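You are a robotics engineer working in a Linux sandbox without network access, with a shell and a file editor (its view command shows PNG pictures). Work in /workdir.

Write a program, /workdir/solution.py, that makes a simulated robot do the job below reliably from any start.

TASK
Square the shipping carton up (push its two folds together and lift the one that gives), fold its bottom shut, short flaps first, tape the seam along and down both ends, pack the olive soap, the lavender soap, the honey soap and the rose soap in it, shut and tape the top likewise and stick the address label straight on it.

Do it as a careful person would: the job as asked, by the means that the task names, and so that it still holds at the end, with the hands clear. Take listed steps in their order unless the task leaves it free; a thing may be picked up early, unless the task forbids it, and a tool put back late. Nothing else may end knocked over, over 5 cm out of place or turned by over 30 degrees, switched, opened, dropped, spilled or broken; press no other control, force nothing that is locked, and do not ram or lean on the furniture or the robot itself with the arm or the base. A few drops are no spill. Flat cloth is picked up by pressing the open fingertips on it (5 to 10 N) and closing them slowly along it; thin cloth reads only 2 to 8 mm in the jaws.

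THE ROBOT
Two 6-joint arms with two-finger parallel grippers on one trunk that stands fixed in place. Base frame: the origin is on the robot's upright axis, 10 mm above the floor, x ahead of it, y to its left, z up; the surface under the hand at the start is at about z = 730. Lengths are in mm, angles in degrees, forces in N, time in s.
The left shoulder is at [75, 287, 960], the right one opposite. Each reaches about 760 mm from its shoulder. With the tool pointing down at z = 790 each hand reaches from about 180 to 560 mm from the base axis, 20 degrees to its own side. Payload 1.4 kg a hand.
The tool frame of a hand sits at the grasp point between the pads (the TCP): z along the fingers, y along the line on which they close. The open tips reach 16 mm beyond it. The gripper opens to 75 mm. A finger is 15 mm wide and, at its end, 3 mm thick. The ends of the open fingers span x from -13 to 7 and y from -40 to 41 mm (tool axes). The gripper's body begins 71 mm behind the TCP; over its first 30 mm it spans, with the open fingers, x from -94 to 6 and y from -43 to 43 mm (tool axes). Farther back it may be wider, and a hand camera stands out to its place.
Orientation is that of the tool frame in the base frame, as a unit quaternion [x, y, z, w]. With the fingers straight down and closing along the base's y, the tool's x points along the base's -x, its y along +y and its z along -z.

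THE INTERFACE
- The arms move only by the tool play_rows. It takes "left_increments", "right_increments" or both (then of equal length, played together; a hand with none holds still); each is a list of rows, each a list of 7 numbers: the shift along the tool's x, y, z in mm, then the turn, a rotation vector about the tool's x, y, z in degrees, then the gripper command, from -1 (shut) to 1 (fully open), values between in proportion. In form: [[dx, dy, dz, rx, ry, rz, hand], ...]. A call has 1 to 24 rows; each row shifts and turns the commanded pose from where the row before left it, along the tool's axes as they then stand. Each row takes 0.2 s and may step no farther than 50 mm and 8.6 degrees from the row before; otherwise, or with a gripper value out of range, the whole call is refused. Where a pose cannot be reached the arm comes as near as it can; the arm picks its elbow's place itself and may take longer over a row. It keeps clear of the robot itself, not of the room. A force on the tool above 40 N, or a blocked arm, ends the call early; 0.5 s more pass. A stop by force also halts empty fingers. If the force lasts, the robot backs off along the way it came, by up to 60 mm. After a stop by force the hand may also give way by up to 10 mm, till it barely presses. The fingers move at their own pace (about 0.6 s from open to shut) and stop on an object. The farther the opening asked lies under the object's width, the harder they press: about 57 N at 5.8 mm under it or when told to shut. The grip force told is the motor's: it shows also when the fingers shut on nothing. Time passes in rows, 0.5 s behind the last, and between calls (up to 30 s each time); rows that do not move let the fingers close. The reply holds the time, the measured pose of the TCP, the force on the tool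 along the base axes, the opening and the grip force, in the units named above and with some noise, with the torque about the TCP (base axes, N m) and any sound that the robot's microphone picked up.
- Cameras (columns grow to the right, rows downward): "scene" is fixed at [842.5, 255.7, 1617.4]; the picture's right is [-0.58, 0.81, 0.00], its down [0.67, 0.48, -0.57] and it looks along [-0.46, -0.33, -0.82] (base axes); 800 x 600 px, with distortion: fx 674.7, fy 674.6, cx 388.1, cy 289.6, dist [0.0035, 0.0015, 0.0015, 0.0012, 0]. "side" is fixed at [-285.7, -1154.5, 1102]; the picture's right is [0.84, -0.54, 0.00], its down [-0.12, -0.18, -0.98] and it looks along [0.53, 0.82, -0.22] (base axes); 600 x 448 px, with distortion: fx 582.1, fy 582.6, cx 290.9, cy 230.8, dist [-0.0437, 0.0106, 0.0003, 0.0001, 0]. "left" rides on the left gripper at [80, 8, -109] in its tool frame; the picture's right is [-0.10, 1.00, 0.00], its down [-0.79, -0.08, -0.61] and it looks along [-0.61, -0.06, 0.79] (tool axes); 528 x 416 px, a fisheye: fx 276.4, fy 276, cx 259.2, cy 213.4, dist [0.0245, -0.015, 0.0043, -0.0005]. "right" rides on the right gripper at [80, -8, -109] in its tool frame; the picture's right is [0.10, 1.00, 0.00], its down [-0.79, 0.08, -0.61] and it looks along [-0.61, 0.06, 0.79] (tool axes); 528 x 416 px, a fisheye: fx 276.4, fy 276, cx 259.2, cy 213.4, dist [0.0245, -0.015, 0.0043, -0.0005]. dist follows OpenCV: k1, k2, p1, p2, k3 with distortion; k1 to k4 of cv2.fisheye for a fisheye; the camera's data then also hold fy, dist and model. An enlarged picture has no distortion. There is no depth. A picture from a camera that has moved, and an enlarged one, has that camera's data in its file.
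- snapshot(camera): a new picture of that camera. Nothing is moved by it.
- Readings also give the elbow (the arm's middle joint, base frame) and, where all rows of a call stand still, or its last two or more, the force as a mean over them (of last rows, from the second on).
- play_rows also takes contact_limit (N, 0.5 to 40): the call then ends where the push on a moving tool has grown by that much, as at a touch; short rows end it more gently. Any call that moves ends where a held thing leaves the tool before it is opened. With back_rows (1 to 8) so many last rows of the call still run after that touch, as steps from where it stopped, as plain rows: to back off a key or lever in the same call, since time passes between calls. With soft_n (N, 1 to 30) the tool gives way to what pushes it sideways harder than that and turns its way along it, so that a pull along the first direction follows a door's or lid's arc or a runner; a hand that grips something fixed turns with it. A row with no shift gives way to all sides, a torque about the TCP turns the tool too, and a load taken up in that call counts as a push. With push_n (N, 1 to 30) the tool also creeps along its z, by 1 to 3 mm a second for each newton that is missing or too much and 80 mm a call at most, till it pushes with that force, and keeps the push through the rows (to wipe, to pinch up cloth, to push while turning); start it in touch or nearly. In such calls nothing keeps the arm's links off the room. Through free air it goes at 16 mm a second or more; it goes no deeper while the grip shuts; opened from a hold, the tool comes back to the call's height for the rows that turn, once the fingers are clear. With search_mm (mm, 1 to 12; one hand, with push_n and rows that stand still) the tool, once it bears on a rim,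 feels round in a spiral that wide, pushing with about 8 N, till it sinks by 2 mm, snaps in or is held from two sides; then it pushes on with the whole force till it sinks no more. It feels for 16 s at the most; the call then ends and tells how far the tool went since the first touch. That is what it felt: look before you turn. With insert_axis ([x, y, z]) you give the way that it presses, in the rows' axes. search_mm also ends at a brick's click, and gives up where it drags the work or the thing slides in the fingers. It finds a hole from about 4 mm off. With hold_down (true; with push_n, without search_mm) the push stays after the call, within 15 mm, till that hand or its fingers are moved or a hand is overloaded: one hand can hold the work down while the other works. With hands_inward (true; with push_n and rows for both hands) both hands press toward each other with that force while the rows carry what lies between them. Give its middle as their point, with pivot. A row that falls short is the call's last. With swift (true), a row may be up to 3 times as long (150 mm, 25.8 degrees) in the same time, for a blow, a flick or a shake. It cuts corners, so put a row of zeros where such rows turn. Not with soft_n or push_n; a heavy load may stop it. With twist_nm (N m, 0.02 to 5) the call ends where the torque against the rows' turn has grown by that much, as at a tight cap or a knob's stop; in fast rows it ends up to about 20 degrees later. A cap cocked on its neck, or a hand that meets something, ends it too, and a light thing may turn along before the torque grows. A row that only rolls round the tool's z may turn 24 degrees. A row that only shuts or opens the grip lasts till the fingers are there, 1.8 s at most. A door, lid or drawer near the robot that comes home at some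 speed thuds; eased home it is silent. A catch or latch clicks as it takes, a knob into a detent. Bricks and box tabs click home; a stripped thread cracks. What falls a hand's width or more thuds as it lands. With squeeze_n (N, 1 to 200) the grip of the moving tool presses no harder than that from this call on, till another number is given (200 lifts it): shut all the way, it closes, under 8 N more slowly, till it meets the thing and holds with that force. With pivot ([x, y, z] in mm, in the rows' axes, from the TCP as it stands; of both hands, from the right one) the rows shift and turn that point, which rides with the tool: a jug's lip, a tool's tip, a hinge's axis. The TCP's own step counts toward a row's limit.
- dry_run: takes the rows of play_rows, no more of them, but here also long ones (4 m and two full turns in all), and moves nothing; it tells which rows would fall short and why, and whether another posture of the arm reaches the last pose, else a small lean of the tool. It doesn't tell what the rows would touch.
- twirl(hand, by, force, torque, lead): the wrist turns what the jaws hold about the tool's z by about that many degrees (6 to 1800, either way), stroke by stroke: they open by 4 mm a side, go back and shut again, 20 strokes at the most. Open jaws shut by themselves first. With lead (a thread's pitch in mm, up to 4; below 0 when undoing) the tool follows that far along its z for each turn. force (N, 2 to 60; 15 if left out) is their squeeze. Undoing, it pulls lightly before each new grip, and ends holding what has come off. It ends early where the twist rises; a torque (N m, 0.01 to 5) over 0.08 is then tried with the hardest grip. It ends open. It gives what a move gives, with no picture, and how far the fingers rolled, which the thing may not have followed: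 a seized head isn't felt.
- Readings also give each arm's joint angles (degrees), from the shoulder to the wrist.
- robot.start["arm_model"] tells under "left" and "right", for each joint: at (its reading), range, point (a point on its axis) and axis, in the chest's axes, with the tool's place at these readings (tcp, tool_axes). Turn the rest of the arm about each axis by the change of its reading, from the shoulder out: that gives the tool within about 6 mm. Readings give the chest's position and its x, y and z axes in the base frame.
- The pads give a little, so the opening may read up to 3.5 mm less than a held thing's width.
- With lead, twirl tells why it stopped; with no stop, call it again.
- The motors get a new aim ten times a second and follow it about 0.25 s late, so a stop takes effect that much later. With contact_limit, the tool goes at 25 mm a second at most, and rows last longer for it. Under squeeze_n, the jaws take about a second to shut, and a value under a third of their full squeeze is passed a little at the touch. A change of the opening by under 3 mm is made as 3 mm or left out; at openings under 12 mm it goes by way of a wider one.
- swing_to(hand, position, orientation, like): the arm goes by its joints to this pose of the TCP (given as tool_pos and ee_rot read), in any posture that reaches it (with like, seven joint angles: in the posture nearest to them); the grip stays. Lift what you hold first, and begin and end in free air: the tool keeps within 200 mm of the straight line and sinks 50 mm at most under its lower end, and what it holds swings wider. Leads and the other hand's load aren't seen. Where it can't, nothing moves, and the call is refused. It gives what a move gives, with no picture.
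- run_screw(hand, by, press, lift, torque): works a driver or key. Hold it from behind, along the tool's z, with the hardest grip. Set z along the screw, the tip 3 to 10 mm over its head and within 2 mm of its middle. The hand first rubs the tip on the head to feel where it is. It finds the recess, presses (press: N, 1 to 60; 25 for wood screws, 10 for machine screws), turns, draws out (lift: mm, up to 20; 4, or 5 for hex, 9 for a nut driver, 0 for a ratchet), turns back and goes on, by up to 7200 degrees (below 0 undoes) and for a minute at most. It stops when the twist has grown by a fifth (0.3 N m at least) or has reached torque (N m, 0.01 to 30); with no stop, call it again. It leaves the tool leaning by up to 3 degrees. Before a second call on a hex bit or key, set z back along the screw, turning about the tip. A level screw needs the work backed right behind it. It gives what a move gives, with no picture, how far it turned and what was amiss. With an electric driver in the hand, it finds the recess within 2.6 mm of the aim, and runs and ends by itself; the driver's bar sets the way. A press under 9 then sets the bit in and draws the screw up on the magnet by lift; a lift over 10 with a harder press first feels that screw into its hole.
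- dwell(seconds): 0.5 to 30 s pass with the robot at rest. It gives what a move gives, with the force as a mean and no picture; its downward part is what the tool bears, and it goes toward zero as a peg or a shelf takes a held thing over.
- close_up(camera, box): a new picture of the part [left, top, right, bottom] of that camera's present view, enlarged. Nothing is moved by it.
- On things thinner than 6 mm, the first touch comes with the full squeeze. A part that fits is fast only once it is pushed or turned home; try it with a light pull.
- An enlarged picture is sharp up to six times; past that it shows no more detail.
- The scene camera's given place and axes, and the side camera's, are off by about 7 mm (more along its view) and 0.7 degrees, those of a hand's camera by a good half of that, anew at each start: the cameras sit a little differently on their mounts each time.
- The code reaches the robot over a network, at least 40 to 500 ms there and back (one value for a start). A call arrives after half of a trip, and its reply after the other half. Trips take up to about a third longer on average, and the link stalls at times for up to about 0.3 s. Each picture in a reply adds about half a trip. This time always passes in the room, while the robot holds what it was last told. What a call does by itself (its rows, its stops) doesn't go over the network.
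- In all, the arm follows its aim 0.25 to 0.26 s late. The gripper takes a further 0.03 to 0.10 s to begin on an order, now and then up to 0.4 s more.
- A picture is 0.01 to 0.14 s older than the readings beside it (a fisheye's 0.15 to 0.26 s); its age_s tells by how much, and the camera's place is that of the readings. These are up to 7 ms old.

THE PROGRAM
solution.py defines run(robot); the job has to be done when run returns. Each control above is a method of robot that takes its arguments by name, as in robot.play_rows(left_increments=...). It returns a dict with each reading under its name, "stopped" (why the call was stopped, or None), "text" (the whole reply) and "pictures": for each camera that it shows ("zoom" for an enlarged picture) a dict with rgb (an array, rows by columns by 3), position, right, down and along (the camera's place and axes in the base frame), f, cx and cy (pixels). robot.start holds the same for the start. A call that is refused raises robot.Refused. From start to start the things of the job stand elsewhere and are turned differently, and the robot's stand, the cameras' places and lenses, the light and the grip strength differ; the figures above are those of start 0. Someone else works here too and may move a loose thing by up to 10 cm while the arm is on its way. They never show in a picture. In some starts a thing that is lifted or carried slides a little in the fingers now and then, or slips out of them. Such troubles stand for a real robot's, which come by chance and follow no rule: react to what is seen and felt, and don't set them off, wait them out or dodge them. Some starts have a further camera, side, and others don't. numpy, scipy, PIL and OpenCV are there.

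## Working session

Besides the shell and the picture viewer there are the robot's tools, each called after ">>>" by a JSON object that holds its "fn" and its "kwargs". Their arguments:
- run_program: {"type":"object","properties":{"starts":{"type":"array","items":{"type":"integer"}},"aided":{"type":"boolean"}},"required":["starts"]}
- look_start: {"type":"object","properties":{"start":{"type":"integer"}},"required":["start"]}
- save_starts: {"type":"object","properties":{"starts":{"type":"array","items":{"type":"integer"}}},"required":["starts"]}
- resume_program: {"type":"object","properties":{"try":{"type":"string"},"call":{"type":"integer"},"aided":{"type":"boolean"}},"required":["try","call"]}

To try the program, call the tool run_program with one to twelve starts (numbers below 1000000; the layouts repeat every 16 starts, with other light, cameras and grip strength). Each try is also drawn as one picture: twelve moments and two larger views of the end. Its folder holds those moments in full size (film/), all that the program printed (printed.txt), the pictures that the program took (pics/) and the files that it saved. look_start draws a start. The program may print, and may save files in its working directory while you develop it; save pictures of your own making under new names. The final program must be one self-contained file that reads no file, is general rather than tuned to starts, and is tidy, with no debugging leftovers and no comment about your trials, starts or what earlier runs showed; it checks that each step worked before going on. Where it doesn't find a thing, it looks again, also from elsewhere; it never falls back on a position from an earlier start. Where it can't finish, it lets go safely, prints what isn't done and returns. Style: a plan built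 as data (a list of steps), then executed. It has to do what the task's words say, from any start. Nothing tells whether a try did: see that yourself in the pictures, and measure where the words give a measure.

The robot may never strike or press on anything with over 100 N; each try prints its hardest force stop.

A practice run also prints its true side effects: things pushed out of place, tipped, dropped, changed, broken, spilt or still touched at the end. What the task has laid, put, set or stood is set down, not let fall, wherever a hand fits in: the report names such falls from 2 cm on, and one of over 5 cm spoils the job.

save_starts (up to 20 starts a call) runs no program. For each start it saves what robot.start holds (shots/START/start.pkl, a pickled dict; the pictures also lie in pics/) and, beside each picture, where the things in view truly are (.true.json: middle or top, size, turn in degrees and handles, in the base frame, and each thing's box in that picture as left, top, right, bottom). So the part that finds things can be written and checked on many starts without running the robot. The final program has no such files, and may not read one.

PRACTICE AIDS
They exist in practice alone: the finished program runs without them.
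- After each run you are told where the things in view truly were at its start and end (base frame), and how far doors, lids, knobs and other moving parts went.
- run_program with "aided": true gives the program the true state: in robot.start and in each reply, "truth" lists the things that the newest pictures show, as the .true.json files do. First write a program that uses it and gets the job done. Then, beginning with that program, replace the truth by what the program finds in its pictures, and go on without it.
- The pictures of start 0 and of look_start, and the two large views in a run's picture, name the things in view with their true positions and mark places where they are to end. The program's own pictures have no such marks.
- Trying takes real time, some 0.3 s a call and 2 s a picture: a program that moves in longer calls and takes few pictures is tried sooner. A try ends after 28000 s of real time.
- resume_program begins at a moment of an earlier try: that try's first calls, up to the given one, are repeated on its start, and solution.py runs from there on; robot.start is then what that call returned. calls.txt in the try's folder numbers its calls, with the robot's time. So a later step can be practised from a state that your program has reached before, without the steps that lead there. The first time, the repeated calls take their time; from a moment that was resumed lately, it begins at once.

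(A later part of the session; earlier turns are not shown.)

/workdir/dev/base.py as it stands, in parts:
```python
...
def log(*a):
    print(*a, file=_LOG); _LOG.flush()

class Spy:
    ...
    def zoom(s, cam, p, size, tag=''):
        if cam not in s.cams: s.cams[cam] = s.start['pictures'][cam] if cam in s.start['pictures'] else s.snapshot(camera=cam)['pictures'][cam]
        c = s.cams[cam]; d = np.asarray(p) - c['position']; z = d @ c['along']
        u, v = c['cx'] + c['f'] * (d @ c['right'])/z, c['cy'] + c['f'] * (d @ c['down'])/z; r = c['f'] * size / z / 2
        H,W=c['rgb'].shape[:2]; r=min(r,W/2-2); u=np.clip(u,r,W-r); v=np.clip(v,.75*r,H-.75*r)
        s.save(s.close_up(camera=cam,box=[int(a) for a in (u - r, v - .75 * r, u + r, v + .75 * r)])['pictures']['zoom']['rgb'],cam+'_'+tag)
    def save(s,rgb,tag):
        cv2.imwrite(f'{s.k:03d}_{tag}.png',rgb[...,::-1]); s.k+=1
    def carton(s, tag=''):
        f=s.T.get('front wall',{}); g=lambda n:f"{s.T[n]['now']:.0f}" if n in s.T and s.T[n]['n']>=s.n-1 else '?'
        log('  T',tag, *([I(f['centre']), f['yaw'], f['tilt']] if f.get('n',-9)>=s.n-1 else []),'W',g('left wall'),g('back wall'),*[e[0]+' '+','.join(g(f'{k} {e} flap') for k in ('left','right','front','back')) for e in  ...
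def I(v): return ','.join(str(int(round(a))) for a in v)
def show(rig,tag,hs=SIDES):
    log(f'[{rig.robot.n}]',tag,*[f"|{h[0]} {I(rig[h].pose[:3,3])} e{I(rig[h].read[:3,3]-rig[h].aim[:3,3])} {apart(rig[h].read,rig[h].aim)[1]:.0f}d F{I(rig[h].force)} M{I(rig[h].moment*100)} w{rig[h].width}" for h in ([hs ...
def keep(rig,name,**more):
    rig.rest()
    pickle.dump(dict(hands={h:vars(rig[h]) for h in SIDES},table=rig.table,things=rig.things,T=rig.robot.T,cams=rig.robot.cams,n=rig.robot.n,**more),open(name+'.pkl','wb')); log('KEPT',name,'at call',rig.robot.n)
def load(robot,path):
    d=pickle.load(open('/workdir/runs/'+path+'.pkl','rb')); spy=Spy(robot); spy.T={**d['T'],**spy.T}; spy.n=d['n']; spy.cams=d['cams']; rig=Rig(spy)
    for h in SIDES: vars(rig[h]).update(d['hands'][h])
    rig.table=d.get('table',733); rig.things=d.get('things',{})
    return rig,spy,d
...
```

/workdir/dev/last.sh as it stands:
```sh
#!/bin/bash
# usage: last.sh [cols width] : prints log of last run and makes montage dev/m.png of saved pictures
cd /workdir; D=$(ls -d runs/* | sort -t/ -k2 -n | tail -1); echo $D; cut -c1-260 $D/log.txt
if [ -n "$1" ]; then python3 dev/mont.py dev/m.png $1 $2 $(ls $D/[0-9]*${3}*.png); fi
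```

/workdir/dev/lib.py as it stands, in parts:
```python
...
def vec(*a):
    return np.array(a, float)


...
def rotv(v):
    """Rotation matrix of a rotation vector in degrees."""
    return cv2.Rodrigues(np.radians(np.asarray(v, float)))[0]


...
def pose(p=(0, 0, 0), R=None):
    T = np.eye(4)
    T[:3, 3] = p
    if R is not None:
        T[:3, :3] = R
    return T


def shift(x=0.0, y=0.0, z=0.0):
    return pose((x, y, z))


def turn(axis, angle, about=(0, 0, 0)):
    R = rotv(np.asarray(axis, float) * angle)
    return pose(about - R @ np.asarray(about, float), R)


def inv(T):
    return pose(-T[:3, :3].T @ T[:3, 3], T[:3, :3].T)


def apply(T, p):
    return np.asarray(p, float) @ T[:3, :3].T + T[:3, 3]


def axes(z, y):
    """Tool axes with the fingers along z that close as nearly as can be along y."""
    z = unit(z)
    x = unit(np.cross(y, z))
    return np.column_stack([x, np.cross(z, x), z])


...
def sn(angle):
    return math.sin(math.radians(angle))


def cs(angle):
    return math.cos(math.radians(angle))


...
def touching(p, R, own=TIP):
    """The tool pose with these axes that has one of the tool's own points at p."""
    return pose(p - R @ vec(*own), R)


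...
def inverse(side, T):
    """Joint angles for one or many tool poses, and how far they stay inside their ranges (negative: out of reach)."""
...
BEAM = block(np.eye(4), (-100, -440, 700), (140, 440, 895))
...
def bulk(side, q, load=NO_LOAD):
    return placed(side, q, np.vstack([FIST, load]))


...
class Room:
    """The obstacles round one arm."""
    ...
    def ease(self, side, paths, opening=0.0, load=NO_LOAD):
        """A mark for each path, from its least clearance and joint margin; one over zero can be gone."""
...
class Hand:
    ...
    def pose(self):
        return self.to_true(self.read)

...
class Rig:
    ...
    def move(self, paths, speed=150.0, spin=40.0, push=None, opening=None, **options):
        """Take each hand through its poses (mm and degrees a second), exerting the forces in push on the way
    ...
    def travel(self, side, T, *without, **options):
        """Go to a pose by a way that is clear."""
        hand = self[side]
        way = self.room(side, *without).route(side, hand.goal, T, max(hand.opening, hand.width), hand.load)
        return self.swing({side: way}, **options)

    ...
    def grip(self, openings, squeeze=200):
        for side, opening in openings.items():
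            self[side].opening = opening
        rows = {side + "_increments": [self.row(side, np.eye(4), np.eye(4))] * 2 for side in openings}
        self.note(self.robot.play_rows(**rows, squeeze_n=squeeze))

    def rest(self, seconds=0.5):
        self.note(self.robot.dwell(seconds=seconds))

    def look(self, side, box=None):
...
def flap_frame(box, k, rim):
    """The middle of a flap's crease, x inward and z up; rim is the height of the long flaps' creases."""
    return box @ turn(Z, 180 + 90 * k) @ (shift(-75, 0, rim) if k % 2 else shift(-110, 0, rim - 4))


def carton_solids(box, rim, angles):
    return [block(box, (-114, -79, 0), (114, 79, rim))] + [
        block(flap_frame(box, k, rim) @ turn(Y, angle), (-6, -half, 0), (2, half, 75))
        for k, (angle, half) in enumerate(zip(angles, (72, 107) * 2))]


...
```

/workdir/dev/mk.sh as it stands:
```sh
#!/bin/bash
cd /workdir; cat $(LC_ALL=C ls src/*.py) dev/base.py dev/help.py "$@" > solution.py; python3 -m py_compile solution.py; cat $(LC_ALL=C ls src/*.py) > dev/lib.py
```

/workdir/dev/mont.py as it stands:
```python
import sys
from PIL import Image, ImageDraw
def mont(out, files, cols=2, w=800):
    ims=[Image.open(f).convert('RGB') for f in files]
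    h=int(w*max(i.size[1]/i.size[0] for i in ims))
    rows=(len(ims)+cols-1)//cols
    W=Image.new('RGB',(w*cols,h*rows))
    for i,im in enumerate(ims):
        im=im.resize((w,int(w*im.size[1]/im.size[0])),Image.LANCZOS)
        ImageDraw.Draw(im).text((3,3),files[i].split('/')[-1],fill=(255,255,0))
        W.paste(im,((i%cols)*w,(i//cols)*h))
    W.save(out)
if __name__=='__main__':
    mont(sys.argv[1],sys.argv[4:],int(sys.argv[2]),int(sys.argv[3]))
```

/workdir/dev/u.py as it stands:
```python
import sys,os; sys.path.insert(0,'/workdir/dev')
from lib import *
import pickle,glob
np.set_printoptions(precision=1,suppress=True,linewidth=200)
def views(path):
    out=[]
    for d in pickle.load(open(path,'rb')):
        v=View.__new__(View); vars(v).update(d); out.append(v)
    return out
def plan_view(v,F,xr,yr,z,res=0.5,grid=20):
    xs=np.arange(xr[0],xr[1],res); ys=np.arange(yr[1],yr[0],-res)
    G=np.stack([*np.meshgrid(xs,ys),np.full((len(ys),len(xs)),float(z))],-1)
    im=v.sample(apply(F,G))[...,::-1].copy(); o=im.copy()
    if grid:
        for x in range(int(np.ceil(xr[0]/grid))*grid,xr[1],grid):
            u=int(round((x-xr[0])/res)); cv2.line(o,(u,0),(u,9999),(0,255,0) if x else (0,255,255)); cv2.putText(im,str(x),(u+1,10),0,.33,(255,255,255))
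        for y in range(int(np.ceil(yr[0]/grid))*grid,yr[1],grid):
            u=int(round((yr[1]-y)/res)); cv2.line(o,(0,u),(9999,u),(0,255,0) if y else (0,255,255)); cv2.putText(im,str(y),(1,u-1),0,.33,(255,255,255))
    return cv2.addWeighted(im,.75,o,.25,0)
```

>>> {"fn": "resume_program", "kwargs": {"try": "025_start7", "call": 245, "aided": true}}

```text
start 7: the program ran to its end; ended at 533 s after 33 calls; force stops 0; side effects: so carton back bottom is still touched; picture: runs/027_start7/film.png
truly, at the start (base frame, mm): shipping carton middle [412.0, -76.0, 735.0], turned -89.0 degrees; olive soap middle [323.0, 152.0, 750.0], turned 177.0 degrees; shipping carton inside top [372.0, -76.0, 812.0], turned -89.0 degrees; lavender soap middle [348.0, 287.0, 750.0], turned -26.0 degrees; honey soap middle [444.0, 115.0, 750.0], turned -3.0 degrees; rose soap middle [493.0, 283.0, 750.0], turned -161.0 degrees; address label middle [551.0, 151.0, 808.0], turned -89.0 degrees; shipping carton left bottom flap middle [331.0, -42.0, 742.0], turned to 0.0 degrees (shut 90.0, open 0.0); shipping carton front bottom flap middle [328.0, -77.0, 735.0], turned to 0.0 degrees (shut 90.0, open 0.0); shipping carton left wall middle [411.0, -41.0, 742.0], turned to 2.0 degrees (shut 90.0, open 0.0); shipping carton back bottom flap middle [330.0, -227.0, 744.0], turned to 0.0 degrees (shut 90.0, open 0.0); shipping carton left top flap middle [491.0, -39.0, 742.0], turned to 0.0 degrees (shut 90.0, open 0.0); label feeder middle [589.0, 152.0, 771.0], turned -89.0 degrees; shipping carton back wall middle [414.0, -226.0, 744.0], turned to 178.0 degrees (shut 90.0, open 0.0); shipping carton front top flap middle [496.0, -74.0, 735.0], turned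 to 0.0 degrees (shut 90.0, open 0.0); shipping carton right bottom flap middle [335.0, -262.0, 738.0], turned to -0.0 degrees (shut 90.0, open 0.0)
truly, at the end (base frame, mm): shipping carton middle [306.0, -59.0, 855.0], turned -72.0 degrees; olive soap middle [323.0, 152.0, 750.0], turned 177.0 degrees; shipping carton inside top [377.0, -36.0, 898.0], turned -72.0 degrees; lavender soap middle [348.0, 287.0, 750.0], turned -26.0 degrees; honey soap middle [446.0, 128.0, 750.0], turned -16.0 degrees; rose soap middle [493.0, 283.0, 750.0], turned -161.0 degrees; address label middle [551.0, 151.0, 808.0], turned -89.0 degrees; shipping carton left bottom flap middle [354.0, 35.0, 902.0], turned to 86.8 degrees (shut 90.0, open 0.0); shipping carton back bottom flap middle [425.0, -18.0, 936.0], turned to 39.8 degrees (shut 90.0, open 0.0); shipping carton left wall middle [344.0, 72.0, 859.0], turned to 90.7 degrees (shut 90.0, open 0.0); shipping carton back wall middle [451.0, -9.0, 863.0], turned to 89.3 degrees (shut 90.0, open 0.0); shipping carton front bottom flap middle [303.0, -60.0, 938.0], turned to 1.0 degrees (shut 90.0, open 0.0); shipping carton right bottom flap middle [399.0, -105.0, 904.0], turned to 85.0 degrees (shut 90.0, open 0.0); shipping carton left top flap middle [348.0, 73.0, 779.0], turned to 1.5 degrees (shut 90.0, open 0.0); shipping carton back top flap middle [455.0, -8.0, 779.0], turned to 0.4 degrees (shut 90.0, open 0.0); shipping carton right wall middle [414.0, -140.0, 859.0], turned to 90.7 degrees (shut 90.0, open 0.0)
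truly, parts that move: shipping carton left bottom flap turns from 90 (shut) to 0 (open) degrees: 0 at the start, 0 to 141.4 on the way, 86.8 at the end; shipping carton front bottom flap turns from 90 (shut) to 0 (open) degrees: 0 at the start, 0 to 1.1 on the way, 1 at the end; shipping carton left wall turns from 90 (shut) to 0 (open) degrees: 2 at the start, 2 to 90.7 on the way, 90.7 at the end; shipping carton back bottom flap turns from 90 (shut) to 0 (open) degrees: 0 at the start, 0 to 39.8 on the way, 39.8 at the end; shipping carton left top flap turns from 90 (shut) to 0 (open) degrees: 0 at the start, 0 to 1.5 on the way, 1.5 at the end; shipping carton back wall turns from 90 (shut) to 0 (open) degrees: 178 at the start, 89.3 to 178 on the way, 89.3 at the end; shipping carton front top flap turns from 90 (shut) to 0 (open) degrees: 0 at the start, -0.7 to 0 on the way, -0.3 at the end; shipping carton right bottom flap turns from 90 (shut) to 0 (open) degrees: -0 at the start, -0 to 132.6 on the way, 85 at the end
```

```bash
cd /workdir && dev/last.sh 3 440
```

```text
runs/027_start7
  choose 32 (-20, 0, 180) 24.0 6 of 45
[248] 4 |r 354,16,871 e0,0,1 0d F0,-1,4 M2,4,2 w0.0
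  T  295,-57,855 -74.0 90 W 88 92 b 83,62,1,0 t 1,?,?,1
[252] 10 |r 353,16,871 e-1,0,1 0d F0,-1,3 M1,2,-2 w0.0
  T  295,-56,855 -74.0 90 W 88 92 b 83,62,1,0 t 1,?,?,1
[256] 30 |r 354,16,870 e0,0,0 0d F-1,-1,3 M3,4,3 w0.0
  T  294,-54,855 -73.0 90 W 87 93 b 87,62,1,0 t 1,?,?,1
  choose 17 (-10, 0, 180) 13.5 6 of 45
[262] 20 |r 385,-96,873 e-2,-1,2 1d F-1,0,4 M-6,-2,-5 w0.0
  T  293,-53,855 -73.0 90 W 87 93 b 87,80,1,0 t ?,0,?,1
[267] later |r 435,-72,1053 e-1,1,-1 1d F-3,-2,-2 M1,-3,-4 w0.0
  T  293,-53,855 -73.0 90 W 87 93 b 87,80,1,0 t ?,0,?,1
KEPT short at call 269
  choose 38  8.6 3 of 40
[274] 5 |r 401,34,966 e0,1,-1 1d F3,2,3 M-36,16,-1 w2.9
  T  300,-59,856 -72.0 90 W 90 90 b 83,81,1,20 t 1,?,?,0
[277] 9 |r 382,28,958 e2,2,5 1d F1,0,4 M-23,15,7 w2.9
  T  306,-59,855 -72.0 87 W 91 89 b 87,85,1,40 t 2,?,?,0
```

```bash
cd /workdir
cat > src/g_tape.py <<'EOF'


# ---------------------------------------------------------------- the tape gun
# Its frame lies on the table under the handle's middle, x toward the roller.

ROLLER = vec(221, -39, 29)
ROLLER_RADIUS = 12.5
GUN_BALLS = np.array([(x, 0, 29, 20) for x in (-60, -25, 10, 45)] + [(195, -20, 29, 32)]
                     + [(114.5 + 30 * cs(a), 22.5 + 30 * sn(a), 29, 36) for a in range(0, 360, 60)])


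def gun_grasp(tilt):
    """The tool's pose in the gun's frame."""
    return pose((32, 0, 25), rotv(Y * -tilt) @ axes(-Z, -Y))


def gun_at(box, x, z, pitch):
    """The gun with its roller's middle over the seam, set to be drawn toward -x; at pitch 0 its handle is upright."""
    return box @ touching(vec(x, 0, z), rotv(Y * -pitch) @ axes(-Y, X), ROLLER)
EOF
cat > dev/exp.py <<'EOF'
def run(robot):
    rig,spy,d=load(robot,'005_start7/cal'); L,R=rig['left'],rig['right']; h='right'; off=globals().get('OFFLINE'); rig.table=733
    G=pose((383,-501,733),rotv(Z*11)); g=gun_grasp(30); R.opening=60
    def see(t):
        rig.rest(); show(rig,t,h); p=apply(R.pose@inv(g),ROLLER); log('   roller',I(p)); spy.zoom('side',p+Z*30,260); spy.zoom('scene',p+Z*30,300)
        if not off: spy.save(rig.look(h).rgb,'r')
    rig.travel(h,G@shift(0,0,70)@g); rig.move({h:G@g},speed=80); rig.grip({h:0}); show(rig,'grip',h)
    rig.move({h:G@shift(0,0,150)@g},speed=100); see('lift')
    B=pose((410,-200,733)); R.load=np.c_[apply(inv(g),GUN_BALLS[:,:3]),GUN_BALLS[:,3]]
    P=[gun_at(B,x,z,10)@g for x,z in ((90,70),(90,13+12.5),(30,13+12.5),(-60,13+12.5))]; log(inverse(h,np.array(P)))
    rig.travel(h,P[0]); see('over'); keep(rig,'gun',g=g)
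    ro=apply(inv(g),ROLLER); pu={h:(vec(0,0,-6),ro)}
    rig.move({h:P[1]},speed=50); rig.move({h:P[1]},push=pu); see('press')
    rig.move({h:P[2]},speed=40,push=pu); rig.rest(); show(rig,'mid',h); rig.move({h:P[3]},speed=40,push=pu); see('drawn'); spy.carton()
    log(rig.reply['text'][-300:]); log([ (n,t) for n,t in spy.T.items() if 'tape' in n]); keep(rig,'drawn',g=g)
EOF
dev/mk.sh dev/exp.py && python3 dev/fake.py 005_start7/cal
```

```text
[71] grip |r 412,-486,757 e0,0,0 0d F0,0,0 M0,0,0 w0.0
[73] lift |r 412,-486,908 e0,0,0 0d F0,0,0 M0,0,0 w0.0
   roller 602,-455,914
(array([[ -2.4,  33.4,  68.4,  72.4,  60.3, -94.8],
       [ -2.4,  34. ,  77.6,  62.6,  60.3, -94.8],
       [ -2.8,  20.8,  97.2,  56.9,  60.4, -95.6],
       [ -3.8,   2.4, 119.6,  54.5,  60.4, -97.5]]), array([15.6, 23.2, 22.4, 20.5]))
[76] over |r 506,-196,996 e0,0,0 0d F0,0,0 M0,0,0 w0.0
   roller 500,-200,803
KEPT gun at call 77
[80] press |r 502,-206,935 e0,0,0 0d F0,0,0 M0,0,0 w0.0
   roller 489,-224,743
[82] mid |r 442,-206,937 e0,0,0 0d F0,0,0 M0,0,0 w0.0
[84] drawn |r 352,-206,938 e0,0,0 0d F0,0,0 M0,0,0 w0.0
   roller 341,-224,747
time_s
[('red tape gun', {'name': 'red tape gun', 'centre': [472.0, -466.0, 762.0], 'size': [307.0, 125.0, 58.0], 'yaw': 11.0, 'tilt': 0, 'foot_top_z': [733.0, 791.0], 'handles': [[383.0, -501.0, 762.0]], 'n': 68})]
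KEPT drawn at call 85
robot s 28
```

>>> {"fn": "resume_program", "kwargs": {"try": "005_start7", "call": 68, "aided": true}}

```text
start 7: the program ran to its end; ended at 120 s after 31 calls; force stops 0; side effects: so gun is still touched; picture: runs/028_start7/film.png
truly, at the start (base frame, mm): shipping carton middle [412.0, -76.0, 735.0], turned -89.0 degrees; olive soap middle [323.0, 152.0, 750.0], turned 177.0 degrees; shipping carton inside top [372.0, -76.0, 812.0], turned -89.0 degrees; lavender soap middle [348.0, 287.0, 750.0], turned -26.0 degrees; honey soap middle [444.0, 115.0, 750.0], turned -3.0 degrees; rose soap middle [493.0, 283.0, 750.0], turned -161.0 degrees; address label middle [551.0, 151.0, 808.0], turned -89.0 degrees; shipping carton left bottom flap middle [331.0, -42.0, 742.0], turned to 0.0 degrees (shut 90.0, open 0.0); shipping carton front bottom flap middle [328.0, -77.0, 735.0], turned to 0.0 degrees (shut 90.0, open 0.0); shipping carton left wall middle [411.0, -41.0, 742.0], turned to 2.0 degrees (shut 90.0, open 0.0); shipping carton back bottom flap middle [330.0, -227.0, 744.0], turned to 0.0 degrees (shut 90.0, open 0.0); shipping carton left top flap middle [491.0, -39.0, 742.0], turned to 0.0 degrees (shut 90.0, open 0.0); label feeder middle [589.0, 152.0, 771.0], turned -89.0 degrees; shipping carton back wall middle [414.0, -226.0, 744.0], turned to 178.0 degrees (shut 90.0, open 0.0); shipping carton front top flap middle [496.0, -74.0, 735.0], turned to 0.0 degrees (shut 90.0, open 0.0); shipping carton right bottom flap middle [335.0, -262.0, 738.0], turned to -0.0 degrees (shut 90.0, open 0.0)
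truly, at the end (base frame, mm): shipping carton middle [412.0, -76.0, 739.0], turned -89.0 degrees; olive soap middle [323.0, 152.0, 750.0], turned 177.0 degrees; shipping carton inside top [372.0, -79.0, 816.0], turned -89.0 degrees; lavender soap middle [348.0, 287.0, 750.0], turned -26.0 degrees; honey soap middle [444.0, 115.0, 750.0], turned -3.0 degrees; rose soap middle [493.0, 283.0, 750.0], turned -161.0 degrees; red tape gun middle [406.0, -201.0, 908.0], turned -22.0 degrees; shipping carton back wall middle [414.0, -226.0, 743.0], turned to 178.0 degrees (shut 90.0, open 0.0); shipping carton back bottom flap middle [330.0, -227.0, 743.0], turned to 0.0 degrees (shut 90.0, open 0.0); shipping carton right wall middle [415.0, -261.0, 735.0], turned to 2.0 degrees (shut 90.0, open 0.0); shipping carton right bottom flap middle [335.0, -262.0, 735.0], turned to 0.0 degrees (shut 90.0, open 0.0); shipping carton back top flap middle [498.0, -225.0, 743.0], turned to 0.4 degrees (shut 90.0, open 0.0); shipping carton front bottom flap middle [328.0, -77.0, 739.0], turned to 0.0 degrees (shut 90.0, open 0.0); shipping carton right top flap middle [495.0, -260.0, 735.0], turned to 0.0 degrees (shut 90.0, open 0.0); shipping carton left wall middle [411.0, -41.0, 747.0], turned to 2.0 degrees (shut 90.0, open 0.0); shipping carton left bottom flap middle [331.0, -42.0, 747.0], turned to -0.0 degrees (shut 90.0, open 0.0)
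truly, parts that move: shipping carton left bottom flap turns from 90 (shut) to 0 (open) degrees: 0 at the start, 0 to 0 on the way, -0 at the end; shipping carton front bottom flap turns from 90 (shut) to 0 (open) degrees: 0 at the start, 0 to 0 on the way, 0 at the end; shipping carton left wall turns from 90 (shut) to 0 (open) degrees: 2 at the start, 2 to 2 on the way, 2 at the end; shipping carton back bottom flap turns from 90 (shut) to 0 (open) degrees: 0 at the start, 0 to 0 on the way, 0 at the end; shipping carton left top flap turns from 90 (shut) to 0 (open) degrees: 0 at the start, 0 to 0 on the way, -0 at the end; shipping carton back wall turns from 90 (shut) to 0 (open) degrees: 178 at the start, 178 to 178 on the way, 178 at the end; shipping carton front top flap turns from 90 (shut) to 0 (open) degrees: 0 at the start, 0 to 0 on the way, 0 at the end; shipping carton right bottom flap turns from 90 (shut) to 0 (open) degrees: -0 at the start, -0 to -0 on the way, 0 at the end
```

```bash
cd /workdir && dev/last.sh 3 460
```

```text
runs/028_start7
[71] grip |r 418,-489,762 e6,-2,5 2d F-2,0,6 M7,30,5 w22.3
[73] lift |r 405,-487,899 e-7,-1,-9 3d F1,0,-5 M-16,24,1 w22.0
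   roller 596,-457,895
(array([[ -2.4,  33.4,  68.4,  72.4,  60.3, -94.8],
       [ -2.4,  34. ,  77.6,  62.6,  60.3, -94.8],
       [ -2.8,  20.8,  97.2,  56.9,  60.4, -95.6],
       [ -3.8,   2.4, 119.6,  54.5,  60.4, -97.5]]), array([15.6, 23.2, 22.4, 20.5]))
[81] over |r 502,-200,989 e-4,-4,-8 3d F-4,1,-5 M2,7,0 w22.0
   roller 490,-212,796
KEPT gun at call 85
[88] press |r 502,-198,947 e0,7,12 3d F-1,-1,10 M-31,27,2 w22.0
   roller 491,-207,755
[93] mid |r 453,-199,948 e11,6,12 6d F3,0,8 M-15,-13,0 w22.0
[95] drawn |r 364,-199,949 e12,6,12 6d F2,-1,8 M-18,-21,-6 w22.0
   roller 371,-209,756
  T  412,-76,739 -89.0 2 W 2 178 b ?,0,0,0 t ?,0,?,0
, 8.07]
right_moment: [-0.18, -0.21, -0.06]
right_gripper_width: 22.0
right_finger_force: 50.1
right_joint angles: [-2.8, 3.0, 0.0, 119.2, 49.3, 30.6, -100.3]
right_elbow: [93.9, -302.3, 1224.0]
chest position: [-0.2, 0.0, 959.9]
chest axes: [[1.0, 0.0, 0.0001], [0.0, 1.0, 0.0], [-0.0001, 0.0, 1.0]]
[('red tape gun', {'name': 'red tape gun', 'centre': [406.0, -201.0, 908.0], 'size': [307.0, 125.0, 58.0], 'yaw': -22.0, 'tilt': 84, 'foot_top_z': [741.0, 1074.0], 'handles': [[366.0, -192.0, 993.0]], 'n': 98})]
KEPT drawn at call 99
```

View /workdir/dev/m.png

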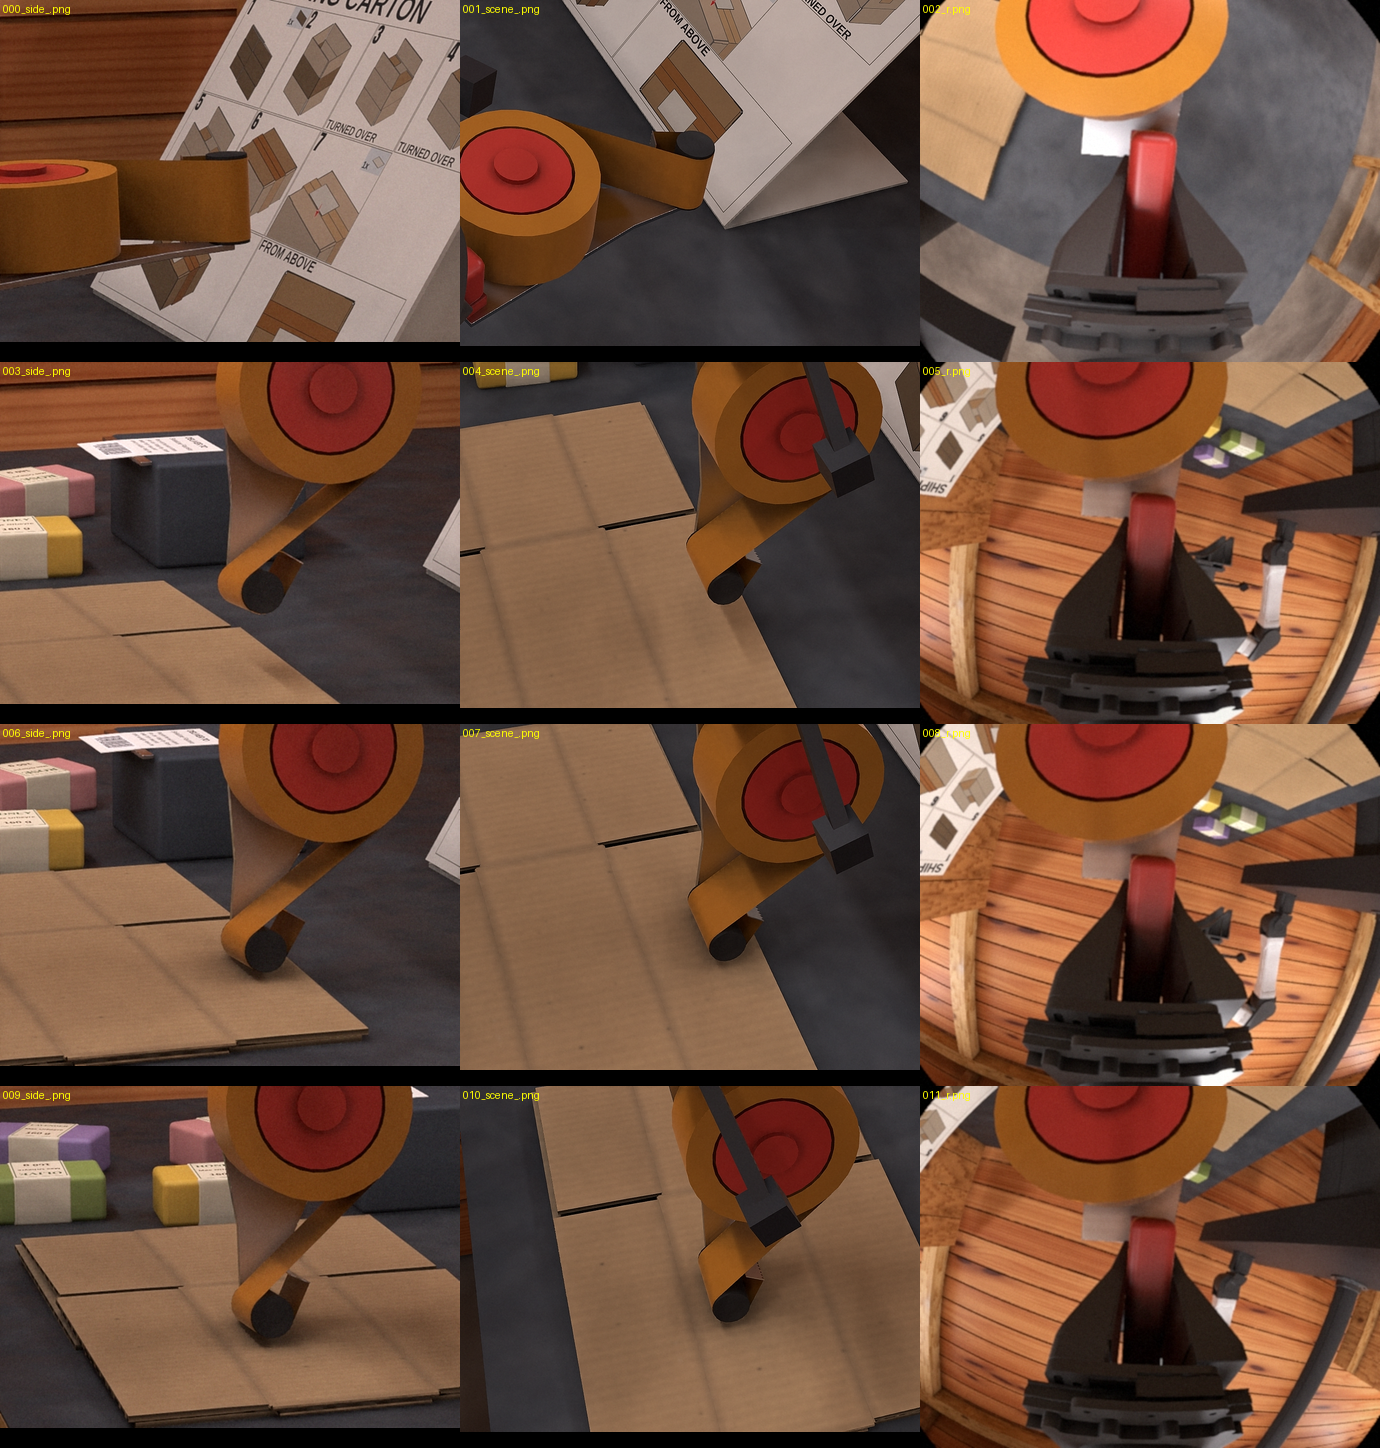

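```bash
cd /workdir
cat > dev/exp.py <<'EOF'
def run(robot):
    rig,spy,d=load(robot,'028_start7/gun'); L,R=rig['left'],rig['right']; h='right'; off=globals().get('OFFLINE'); g=d['g']
    def see(t,pic=1):
        rig.rest(); show(rig,t,h); G=R.pose@inv(g); p=apply(G,ROLLER); log('   roller',I(p),G[:3,2]*57)
        if pic: spy.zoom('side',p+Z*30,260); log(spy.T['red tape gun'].get('tilt'))
    ro=apply(inv(g),ROLLER)
    for y,pitch,F,z in ((-200,45,1,9),(-200,-25,1,9),(-200,10,20,9),(-200,58,4,9),(-400,20,2,0)):
        B=pose((410,y,733)); P=[gun_at(B,x,zz,pitch)@g for x,zz in ((90,50),(90,z+12.5),(0,z+12.5),(0,50))]; pu={h:(vec(0,0,-F),ro)}
        rig.move({h:P[0]}); rig.move({h:P[1]},speed=40,push=pu); rig.rest(2); rig.move({h:P[2]},speed=40,push=pu); see((pitch,F)); rig.move({h:P[3]})
EOF
dev/mk.sh dev/exp.py
```

```text
(no output)
```

>>> {"fn": "resume_program", "kwargs": {"try": "028_start7", "call": 85, "aided": true}}

```text
start 7: the program ran to its end; ended at 165 s after 35 calls; force stops 0; side effects: so gun is still touched; picture: runs/029_start7/film.png
truly, at the start (base frame, mm): shipping carton middle [412.0, -76.0, 735.0], turned -89.0 degrees; olive soap middle [323.0, 152.0, 750.0], turned 177.0 degrees; shipping carton inside top [372.0, -76.0, 812.0], turned -89.0 degrees; lavender soap middle [348.0, 287.0, 750.0], turned -26.0 degrees; honey soap middle [444.0, 115.0, 750.0], turned -3.0 degrees; rose soap middle [493.0, 283.0, 750.0], turned -161.0 degrees; address label middle [551.0, 151.0, 808.0], turned -89.0 degrees; shipping carton left bottom flap middle [331.0, -42.0, 742.0], turned to 0.0 degrees (shut 90.0, open 0.0); shipping carton front bottom flap middle [328.0, -77.0, 735.0], turned to 0.0 degrees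 (shut 90.0, open 0.0); shipping carton left wall middle [411.0, -41.0, 742.0], turned to 2.0 degrees (shut 90.0, open 0.0); shipping carton back bottom flap middle [330.0, -227.0, 744.0], turned to 0.0 degrees (shut 90.0, open 0.0); shipping carton left top flap middle [491.0, -39.0, 742.0], turned to 0.0 degrees (shut 90.0, open 0.0); label feeder middle [589.0, 152.0, 771.0], turned -89.0 degrees; shipping carton back wall middle [414.0, -226.0, 744.0], turned to 178.0 degrees (shut 90.0, open 0.0); shipping carton front top flap middle [496.0, -74.0, 735.0], turned to 0.0 degrees (shut 90.0, open 0.0); shipping carton right bottom flap middle [335.0, -262.0, 738.0], turned to -0.0 degrees (shut 90.0, open 0.0)
truly, at the end (base frame, mm): shipping carton middle [402.0, -76.0, 739.0], turned -92.0 degrees; olive soap middle [323.0, 152.0, 750.0], turned 177.0 degrees; shipping carton inside top [363.0, -77.0, 816.0], turned -92.0 degrees; lavender soap middle [348.0, 287.0, 750.0], turned -26.0 degrees; honey soap middle [444.0, 115.0, 750.0], turned -3.0 degrees; rose soap middle [493.0, 283.0, 750.0], turned -161.0 degrees; address label middle [551.0, 151.0, 808.0], turned -89.0 degrees; red tape gun middle [354.0, -252.0, 880.0], turned -33.0 degrees; shipping carton back bottom flap middle [314.0, -223.0, 743.0], turned to 0.0 degrees (shut 90.0, open 0.0); shipping carton right bottom flap middle [317.0, -258.0, 735.0], turned to 0.0 degrees (shut 90.0, open 0.0); shipping carton back wall middle [398.0, -226.0, 743.0], turned to 178.0 degrees (shut 90.0, open 0.0); shipping carton right wall middle [397.0, -261.0, 735.0], turned to 2.0 degrees (shut 90.0, open 0.0); shipping carton front bottom flap middle [319.0, -73.0, 739.0], turned to 0.0 degrees (shut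 90.0, open 0.0); shipping carton back top flap middle [482.0, -228.0, 743.0], turned to 0.4 degrees (shut 90.0, open 0.0); shipping carton right top flap middle [477.0, -263.0, 735.0], turned to 0.0 degrees (shut 90.0, open 0.0); shipping carton left bottom flap middle [323.0, -39.0, 747.0], turned to 0.0 degrees (shut 90.0, open 0.0)
truly, parts that move: shipping carton left bottom flap turns from 90 (shut) to 0 (open) degrees: 0 at the start, 0 to 0 on the way, 0 at the end; shipping carton front bottom flap turns from 90 (shut) to 0 (open) degrees: 0 at the start, 0 to 0 on the way, 0 at the end; shipping carton left wall turns from 90 (shut) to 0 (open) degrees: 2 at the start, 2 to 2 on the way, 2 at the end; shipping carton back bottom flap turns from 90 (shut) to 0 (open) degrees: 0 at the start, 0 to 0 on the way, 0 at the end; shipping carton left top flap turns from 90 (shut) to 0 (open) degrees: 0 at the start, 0 to 0 on the way, 0 at the end; shipping carton back wall turns from 90 (shut) to 0 (open) degrees: 178 at the start, 178 to 178 on the way, 178 at the end; shipping carton front top flap turns from 90 (shut) to 0 (open) degrees: 0 at the start, 0 to 0.1 on the way, 0.1 at the end; shipping carton right bottom flap turns from 90 (shut) to 0 (open) degrees: -0 at the start, -0 to -0 on the way, 0 at the end
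```

```bash
cd /workdir && dev/last.sh 3 400
```

```text
runs/029_start7
[90] (45, 1) |r 306,-198,915 e6,-1,5 3d F2,0,0 M-2,-23,-2 w22.0
   roller 413,-206,755 [ -0.5 -57.    1.1]
86
[97] (-25, 1) |r 607,-175,928 e10,25,51 15d F-1,0,19 M15,-9,-2 w22.0
   roller 608,-140,738 [  2.2 -55.8 -11.4]
90
[104] (10, 20) |r 417,-229,907 e17,2,4 6d F4,0,3 M-43,-28,23 w22.0
   roller 412,-283,722 [  0.6 -55.1  14.7]
51
[111] (58, 4) |r 287,-205,892 e-2,0,-6 2d F2,0,-3 M-2,5,-2 w22.0
   roller 407,-219,742 [ -4.2 -56.8   0.4]
74
  [114] right hand out of reach, approached as far as the arm can: row 3 (row 3: joint 6 at its end (1 is at the shoulder); short by 30.0 mm and 4.0 degrees)
  [117] right hand out of reach, approached as far as the arm can: row 4 (row 4: joint 6 at its end (1 is at the shoulder); short by 6.0 mm and 1.0 degrees)
[118] (20, 2) |r 318,-232,884 e-60,184,-21 63d F1,-1,3 M-40,-69,1 w22.0
   roller 439,-243,735 [ -1.3 -57.    1.7]
74
  [120] right hand out of reach, approached as far as the arm can: row 2 (row 2: joint 6 at its end (1 is at the shoulder); short by 22.0 mm and 3.0 degrees)
```

View /workdir/dev/m.png

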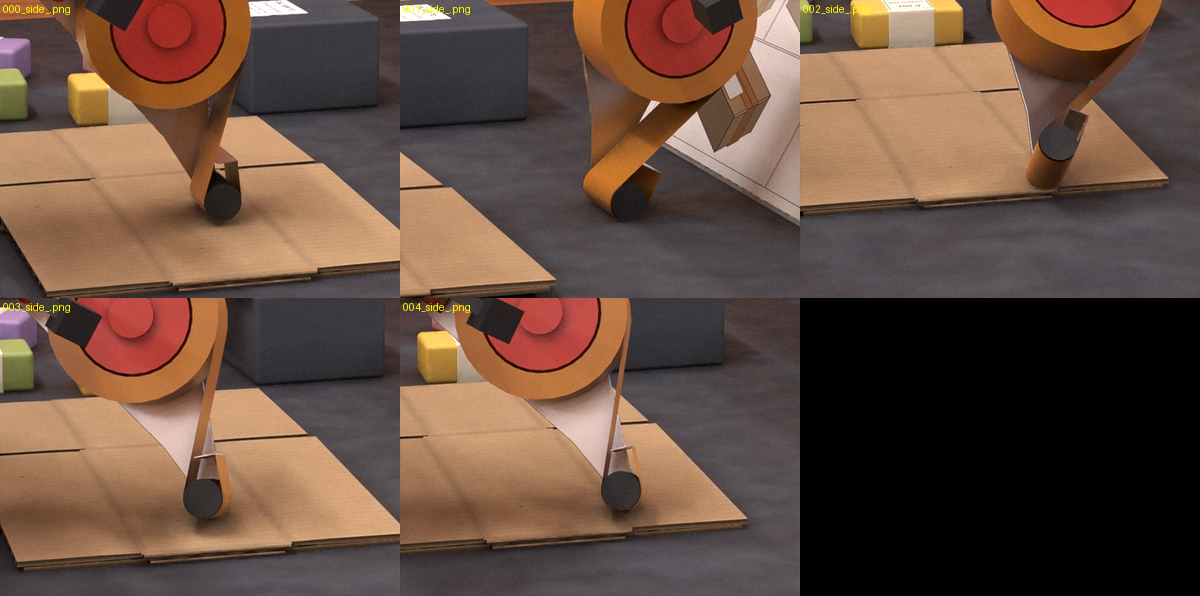

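```bash
cd /workdir; cat > dev/t.py <<'EOF'
from u import *
def path(B,H,g):
    return [gun_at(B,x,H+z,p)@g for x,z,p in ((150,40,10),(150,-45,5),(127,-45,5),(127,10,10),(100,17,20),(0,17,30),(-110,17,50),(-127,-70,52),(-127,-70,30),(-160,-50,40))]
for H in (166.5,91):
  for yaw in (0,-22,-45,-67,-90):
    o=''
    for x in (350,420,490):
      for y in (0,-100,-200,-300):
        B=pose((x,y,738),rotv(Z*yaw)); ts=(0,15,30,42)
        e=Room(738,[BEAM]).ease('right',[path(B,H,gun_grasp(t)) for t in ts],22); o+=f'{e.max():4.0f}/{ts[e.argmax()]:<2d}'
      o+=' |'
    print(H,f'{yaw:4d}',o)
EOF
cd dev && python3 t.py
```

```text
166.5    0    9/15  -5/15 -62/42 -76/30 |  -2/0  -12/0  -66/30 -85/42 | -29/0  -19/0 -107/30-125/42 |
166.5  -22   27/30  27/30  21/30 -53/42 |  27/15  16/15   2/15 -44/30 |  26/0    8/0  -10/0  -69/15 |
166.5  -45   27/30  27/42  27/42  27/30 |  27/15  27/30  27/30   9/30 |  27/15  27/15  27/15   9/15 |
166.5  -67   24/0   25/15  27/30  27/30 |  27/0   27/0   27/15  27/30 |  27/0   27/0   27/15  27/15 |
166.5  -90   -1/0   20/0   21/0   27/0  | -15/0   27/0   27/0   27/0  | -34/0   27/0   27/0   27/15 |
91    0   -2/42  -7/30 -38/42 -68/30 |  -6/15 -20/30 -35/42 -58/42 | -36/0  -51/15 -78/30 -94/42 |
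91  -22   -9/42  -9/42  -9/42 -28/42 |  -3/42  -3/42  -3/42 -16/42 |  21/15   9/15 -21/15 -40/15 |
91  -45   -3/42  -2/42  -2/42  -2/42 |  10/15   9/15   9/15   0/42 |  27/30  27/30  27/30  11/30 |
91  -67    0/0    0/0    0/42   0/42 |  26/15  26/15  27/15  26/30 |  27/15  27/15  27/15  27/30 |
91  -90    0/0   10/15  16/15  25/30 | -13/0   16/15  25/15  27/42 | -32/0   27/0   27/15  27/15 |
```

```bash
cd /workdir; cat >> dev/help.py <<'EOF'
def end_paths(flap,e,end,opts):
    out=[]
    for t,s,r in opts:
        R=axes(-Z*cs(t)-e*flap[:3,1]*sn(t), s*flap[:3,0]); T=touching(apply(flap,(-2,e*(107-22),r)),R)
        out.append([T@shift(0,0,-45),T]+[flap@turn(Y,a)@inv(flap)@T for a in np.linspace(0,end,9)[1:]])
    return out
def over_paths(flap,opts,w=44):
    out=[]
    for t,s,y in opts:
        R=axes(-Z*cs(t)+flap[:3,1]*sn(t), s*flap[:3,0]); own=(0,-s*w/2,16)
        P=[touching(apply(flap@turn(Y,a),(-4,y,53)),R,own) for a in np.linspace(-18,90,13)]
        out.append([P[0]@shift(0,0,-50)]+P)
    return out
EOF
cat > dev/t.py <<'EOF'
from u import *
exec(open('help.py').read())
o1=list(itertools.product((45,60,75,90,105),(1,-1),(53,)))
o2=list(itertools.product((0,20,35,-20,-35),(1,-1),(70,-70)))
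for H in (166.5,91):
 for c in ((420,-40,-70),(420,-110,-70),(420,-200,-70),(490,-110,-70),(450,-110,-50),(450,-110,-88)):
  B=pose((c[0],c[1],735),rotv(Z*c[2])); S=carton_solids(B,H,[88,0,88,0]); F=flap_frame(B,1,H); e=np.sign(F[:3,1]@B[:3,0])
  P=np.array(end_paths(F,e,78,o1)); m=Room(735,[BEAM,S[4]]).ease('right',P); i=m.argmax(); q=inverse('right',P[i,-1])[0]
  P2=np.array(over_paths(flap_frame(B,3,H),o2)); m2=Room(735,[BEAM],bulk('right',q)).ease('left',P2,44)
  print(H,c,np.round(m).astype(int),o2[m2.argmax()],round(m2.max()))
EOF
cd dev && python3 t.py
```

```text
166.5 (420, -40, -70) [ -45  -41  -52  -49  -84  -71 -123 -110 -173 -166] (-35, 1, 70) 27
166.5 (420, -110, -70) [ -49  -47  -69  -59  -90  -92 -123 -110 -159 -150] (-35, 1, 70) 27
166.5 (420, -200, -70) [ -59  -62  -89  -72  -98 -100 -123 -110 -150 -139] (-35, 1, 70) 27
166.5 (490, -110, -70) [ -93  -96 -104 -105 -116 -115 -122 -121 -161 -152] (-35, 1, 70) 27
166.5 (450, -110, -50) [-112 -123 -129 -136 -142 -145 -147 -148 -148 -143] (-35, 1, 70) 27
166.5 (450, -110, -88) [ -33  -33  -44  -42  -70  -62 -124 -110 -174 -181] (-35, 1, 70) 27
91 (420, -40, -70) [ -28  -26  -41  -37  -84  -59 -112 -100 -161 -155] (-20, 1, 70) 27
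91 (420, -110, -70) [ -38  -35  -69  -48  -86  -80 -112 -100 -148 -139] (-35, 1, 70) 27
91 (420, -200, -70) [ -54  -47  -89  -65  -88  -89 -112 -100 -139 -128] (-35, 1, 70) 27
91 (490, -110, -70) [ -73  -82  -89  -97 -107 -114 -121 -129 -151 -143] (-35, 1, 70) 27
91 (450, -110, -50) [ -93 -111 -115 -129 -134 -145 -147 -155 -153 -157] (-35, 1, 70) 27
91 (450, -110, -88) [ -13    5  -12  -11  -58  -50 -112  -98 -173 -170] (-35, 1, 70) 27
```

```bash
cd /workdir && cat > dev/t.py <<'EOF'
from u import *
exec(open('help.py').read())
o1=list(itertools.product((30,45,60,75,90),(1,-1),(53,)))
o2=list(itertools.product((0,20,35,-20,-35),(1,-1),(60,-60)))
for H in (166.5,91):
 for c in ((420,-40,-70),(420,-110,-70),(420,-250,-70),(490,-110,-70),(450,-110,-50),(450,-110,-88)):
  B=pose((c[0],c[1],735),rotv(Z*c[2])); S=carton_solids(B,H,[88,0,88,0]); F=flap_frame(B,1,H); e=-np.sign(F[:3,1]@B[:3,0])
  P=np.array(end_paths(F,e,78,o1)); m=Room(735,[BEAM,S[4]]).ease('left',P); i=m.argmax(); q=inverse('left',P[i,-1])[0]
  P2=np.array(over_paths(flap_frame(B,3,H),o2)); m2=Room(735,[BEAM],bulk('left',q)).ease('right',P2,44)
  print(H,c,np.round(m).astype(int),o2[m2.argmax()],round(m2.max()), P[i,-1,:3,0])
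EOF
cd dev && python3 t.py
```

```text
166.5 (420, -40, -70) [-21 -19 -23  -4 -33   0 -56 -11 -93 -17] (20, 1, -60) 7 [ 0.6  0.8 -0.2]
166.5 (420, -110, -70) [-34 -20 -38  -4 -49   0 -68   1 -93  -7] (0, -1, -60) 5 [ 0.8  0.6 -0.2]
166.5 (420, -250, -70) [-56 -33 -60  -4 -68   0 -79  20 -93  18] (-20, 1, -60) 17 [ 0.8  0.6 -0.2]
166.5 (490, -110, -70) [-29 -20 -33  -4 -44   0 -65  15 -93  10] (35, 1, 60) 4 [ 0.8  0.6 -0.2]
166.5 (450, -110, -50) [-70 -20 -72  -4 -77   0 -84   7 -93  -8] (-20, -1, -60) 13 [ 0.6  0.8 -0.2]
166.5 (450, -110, -88) [ -4 -39  -2  -6 -11   0 -36  20 -93  17] (35, 1, -60) 18 [ 0.9  0.3 -0.2]
91 (420, -40, -70) [-21 -20 -31 -15 -33 -32 -56 -41 -93 -42] (20, 1, -60) 27 [ 0.4  0.9 -0.1]
91 (420, -110, -70) [-34 -20 -38  -9 -49 -13 -68 -25 -93 -30] (0, 1, -60) 27 [ 0.4  0.9 -0.1]
91 (420, -250, -70) [-56 -11 -60  -4 -68   0 -79  10 -93   2] (-20, 1, -60) 27 [ 0.8  0.6 -0.2]
91 (490, -110, -70) [-29 -20 -33  -4 -44   0 -65  -6 -93 -10] (0, -1, -60) 23 [ 0.6  0.8 -0.2]
91 (450, -110, -50) [-70 -20 -72  -5 -77 -11 -84 -16 -93 -31] (-20, 1, -60) 26 [ 0.1  1.  -0.1]
91 (450, -110, -88) [ -1 -13  -2  -5 -11  -1 -36  -1 -93  -1] (35, 1, -60) 27 [-0.5 -0.9  0.1]
```

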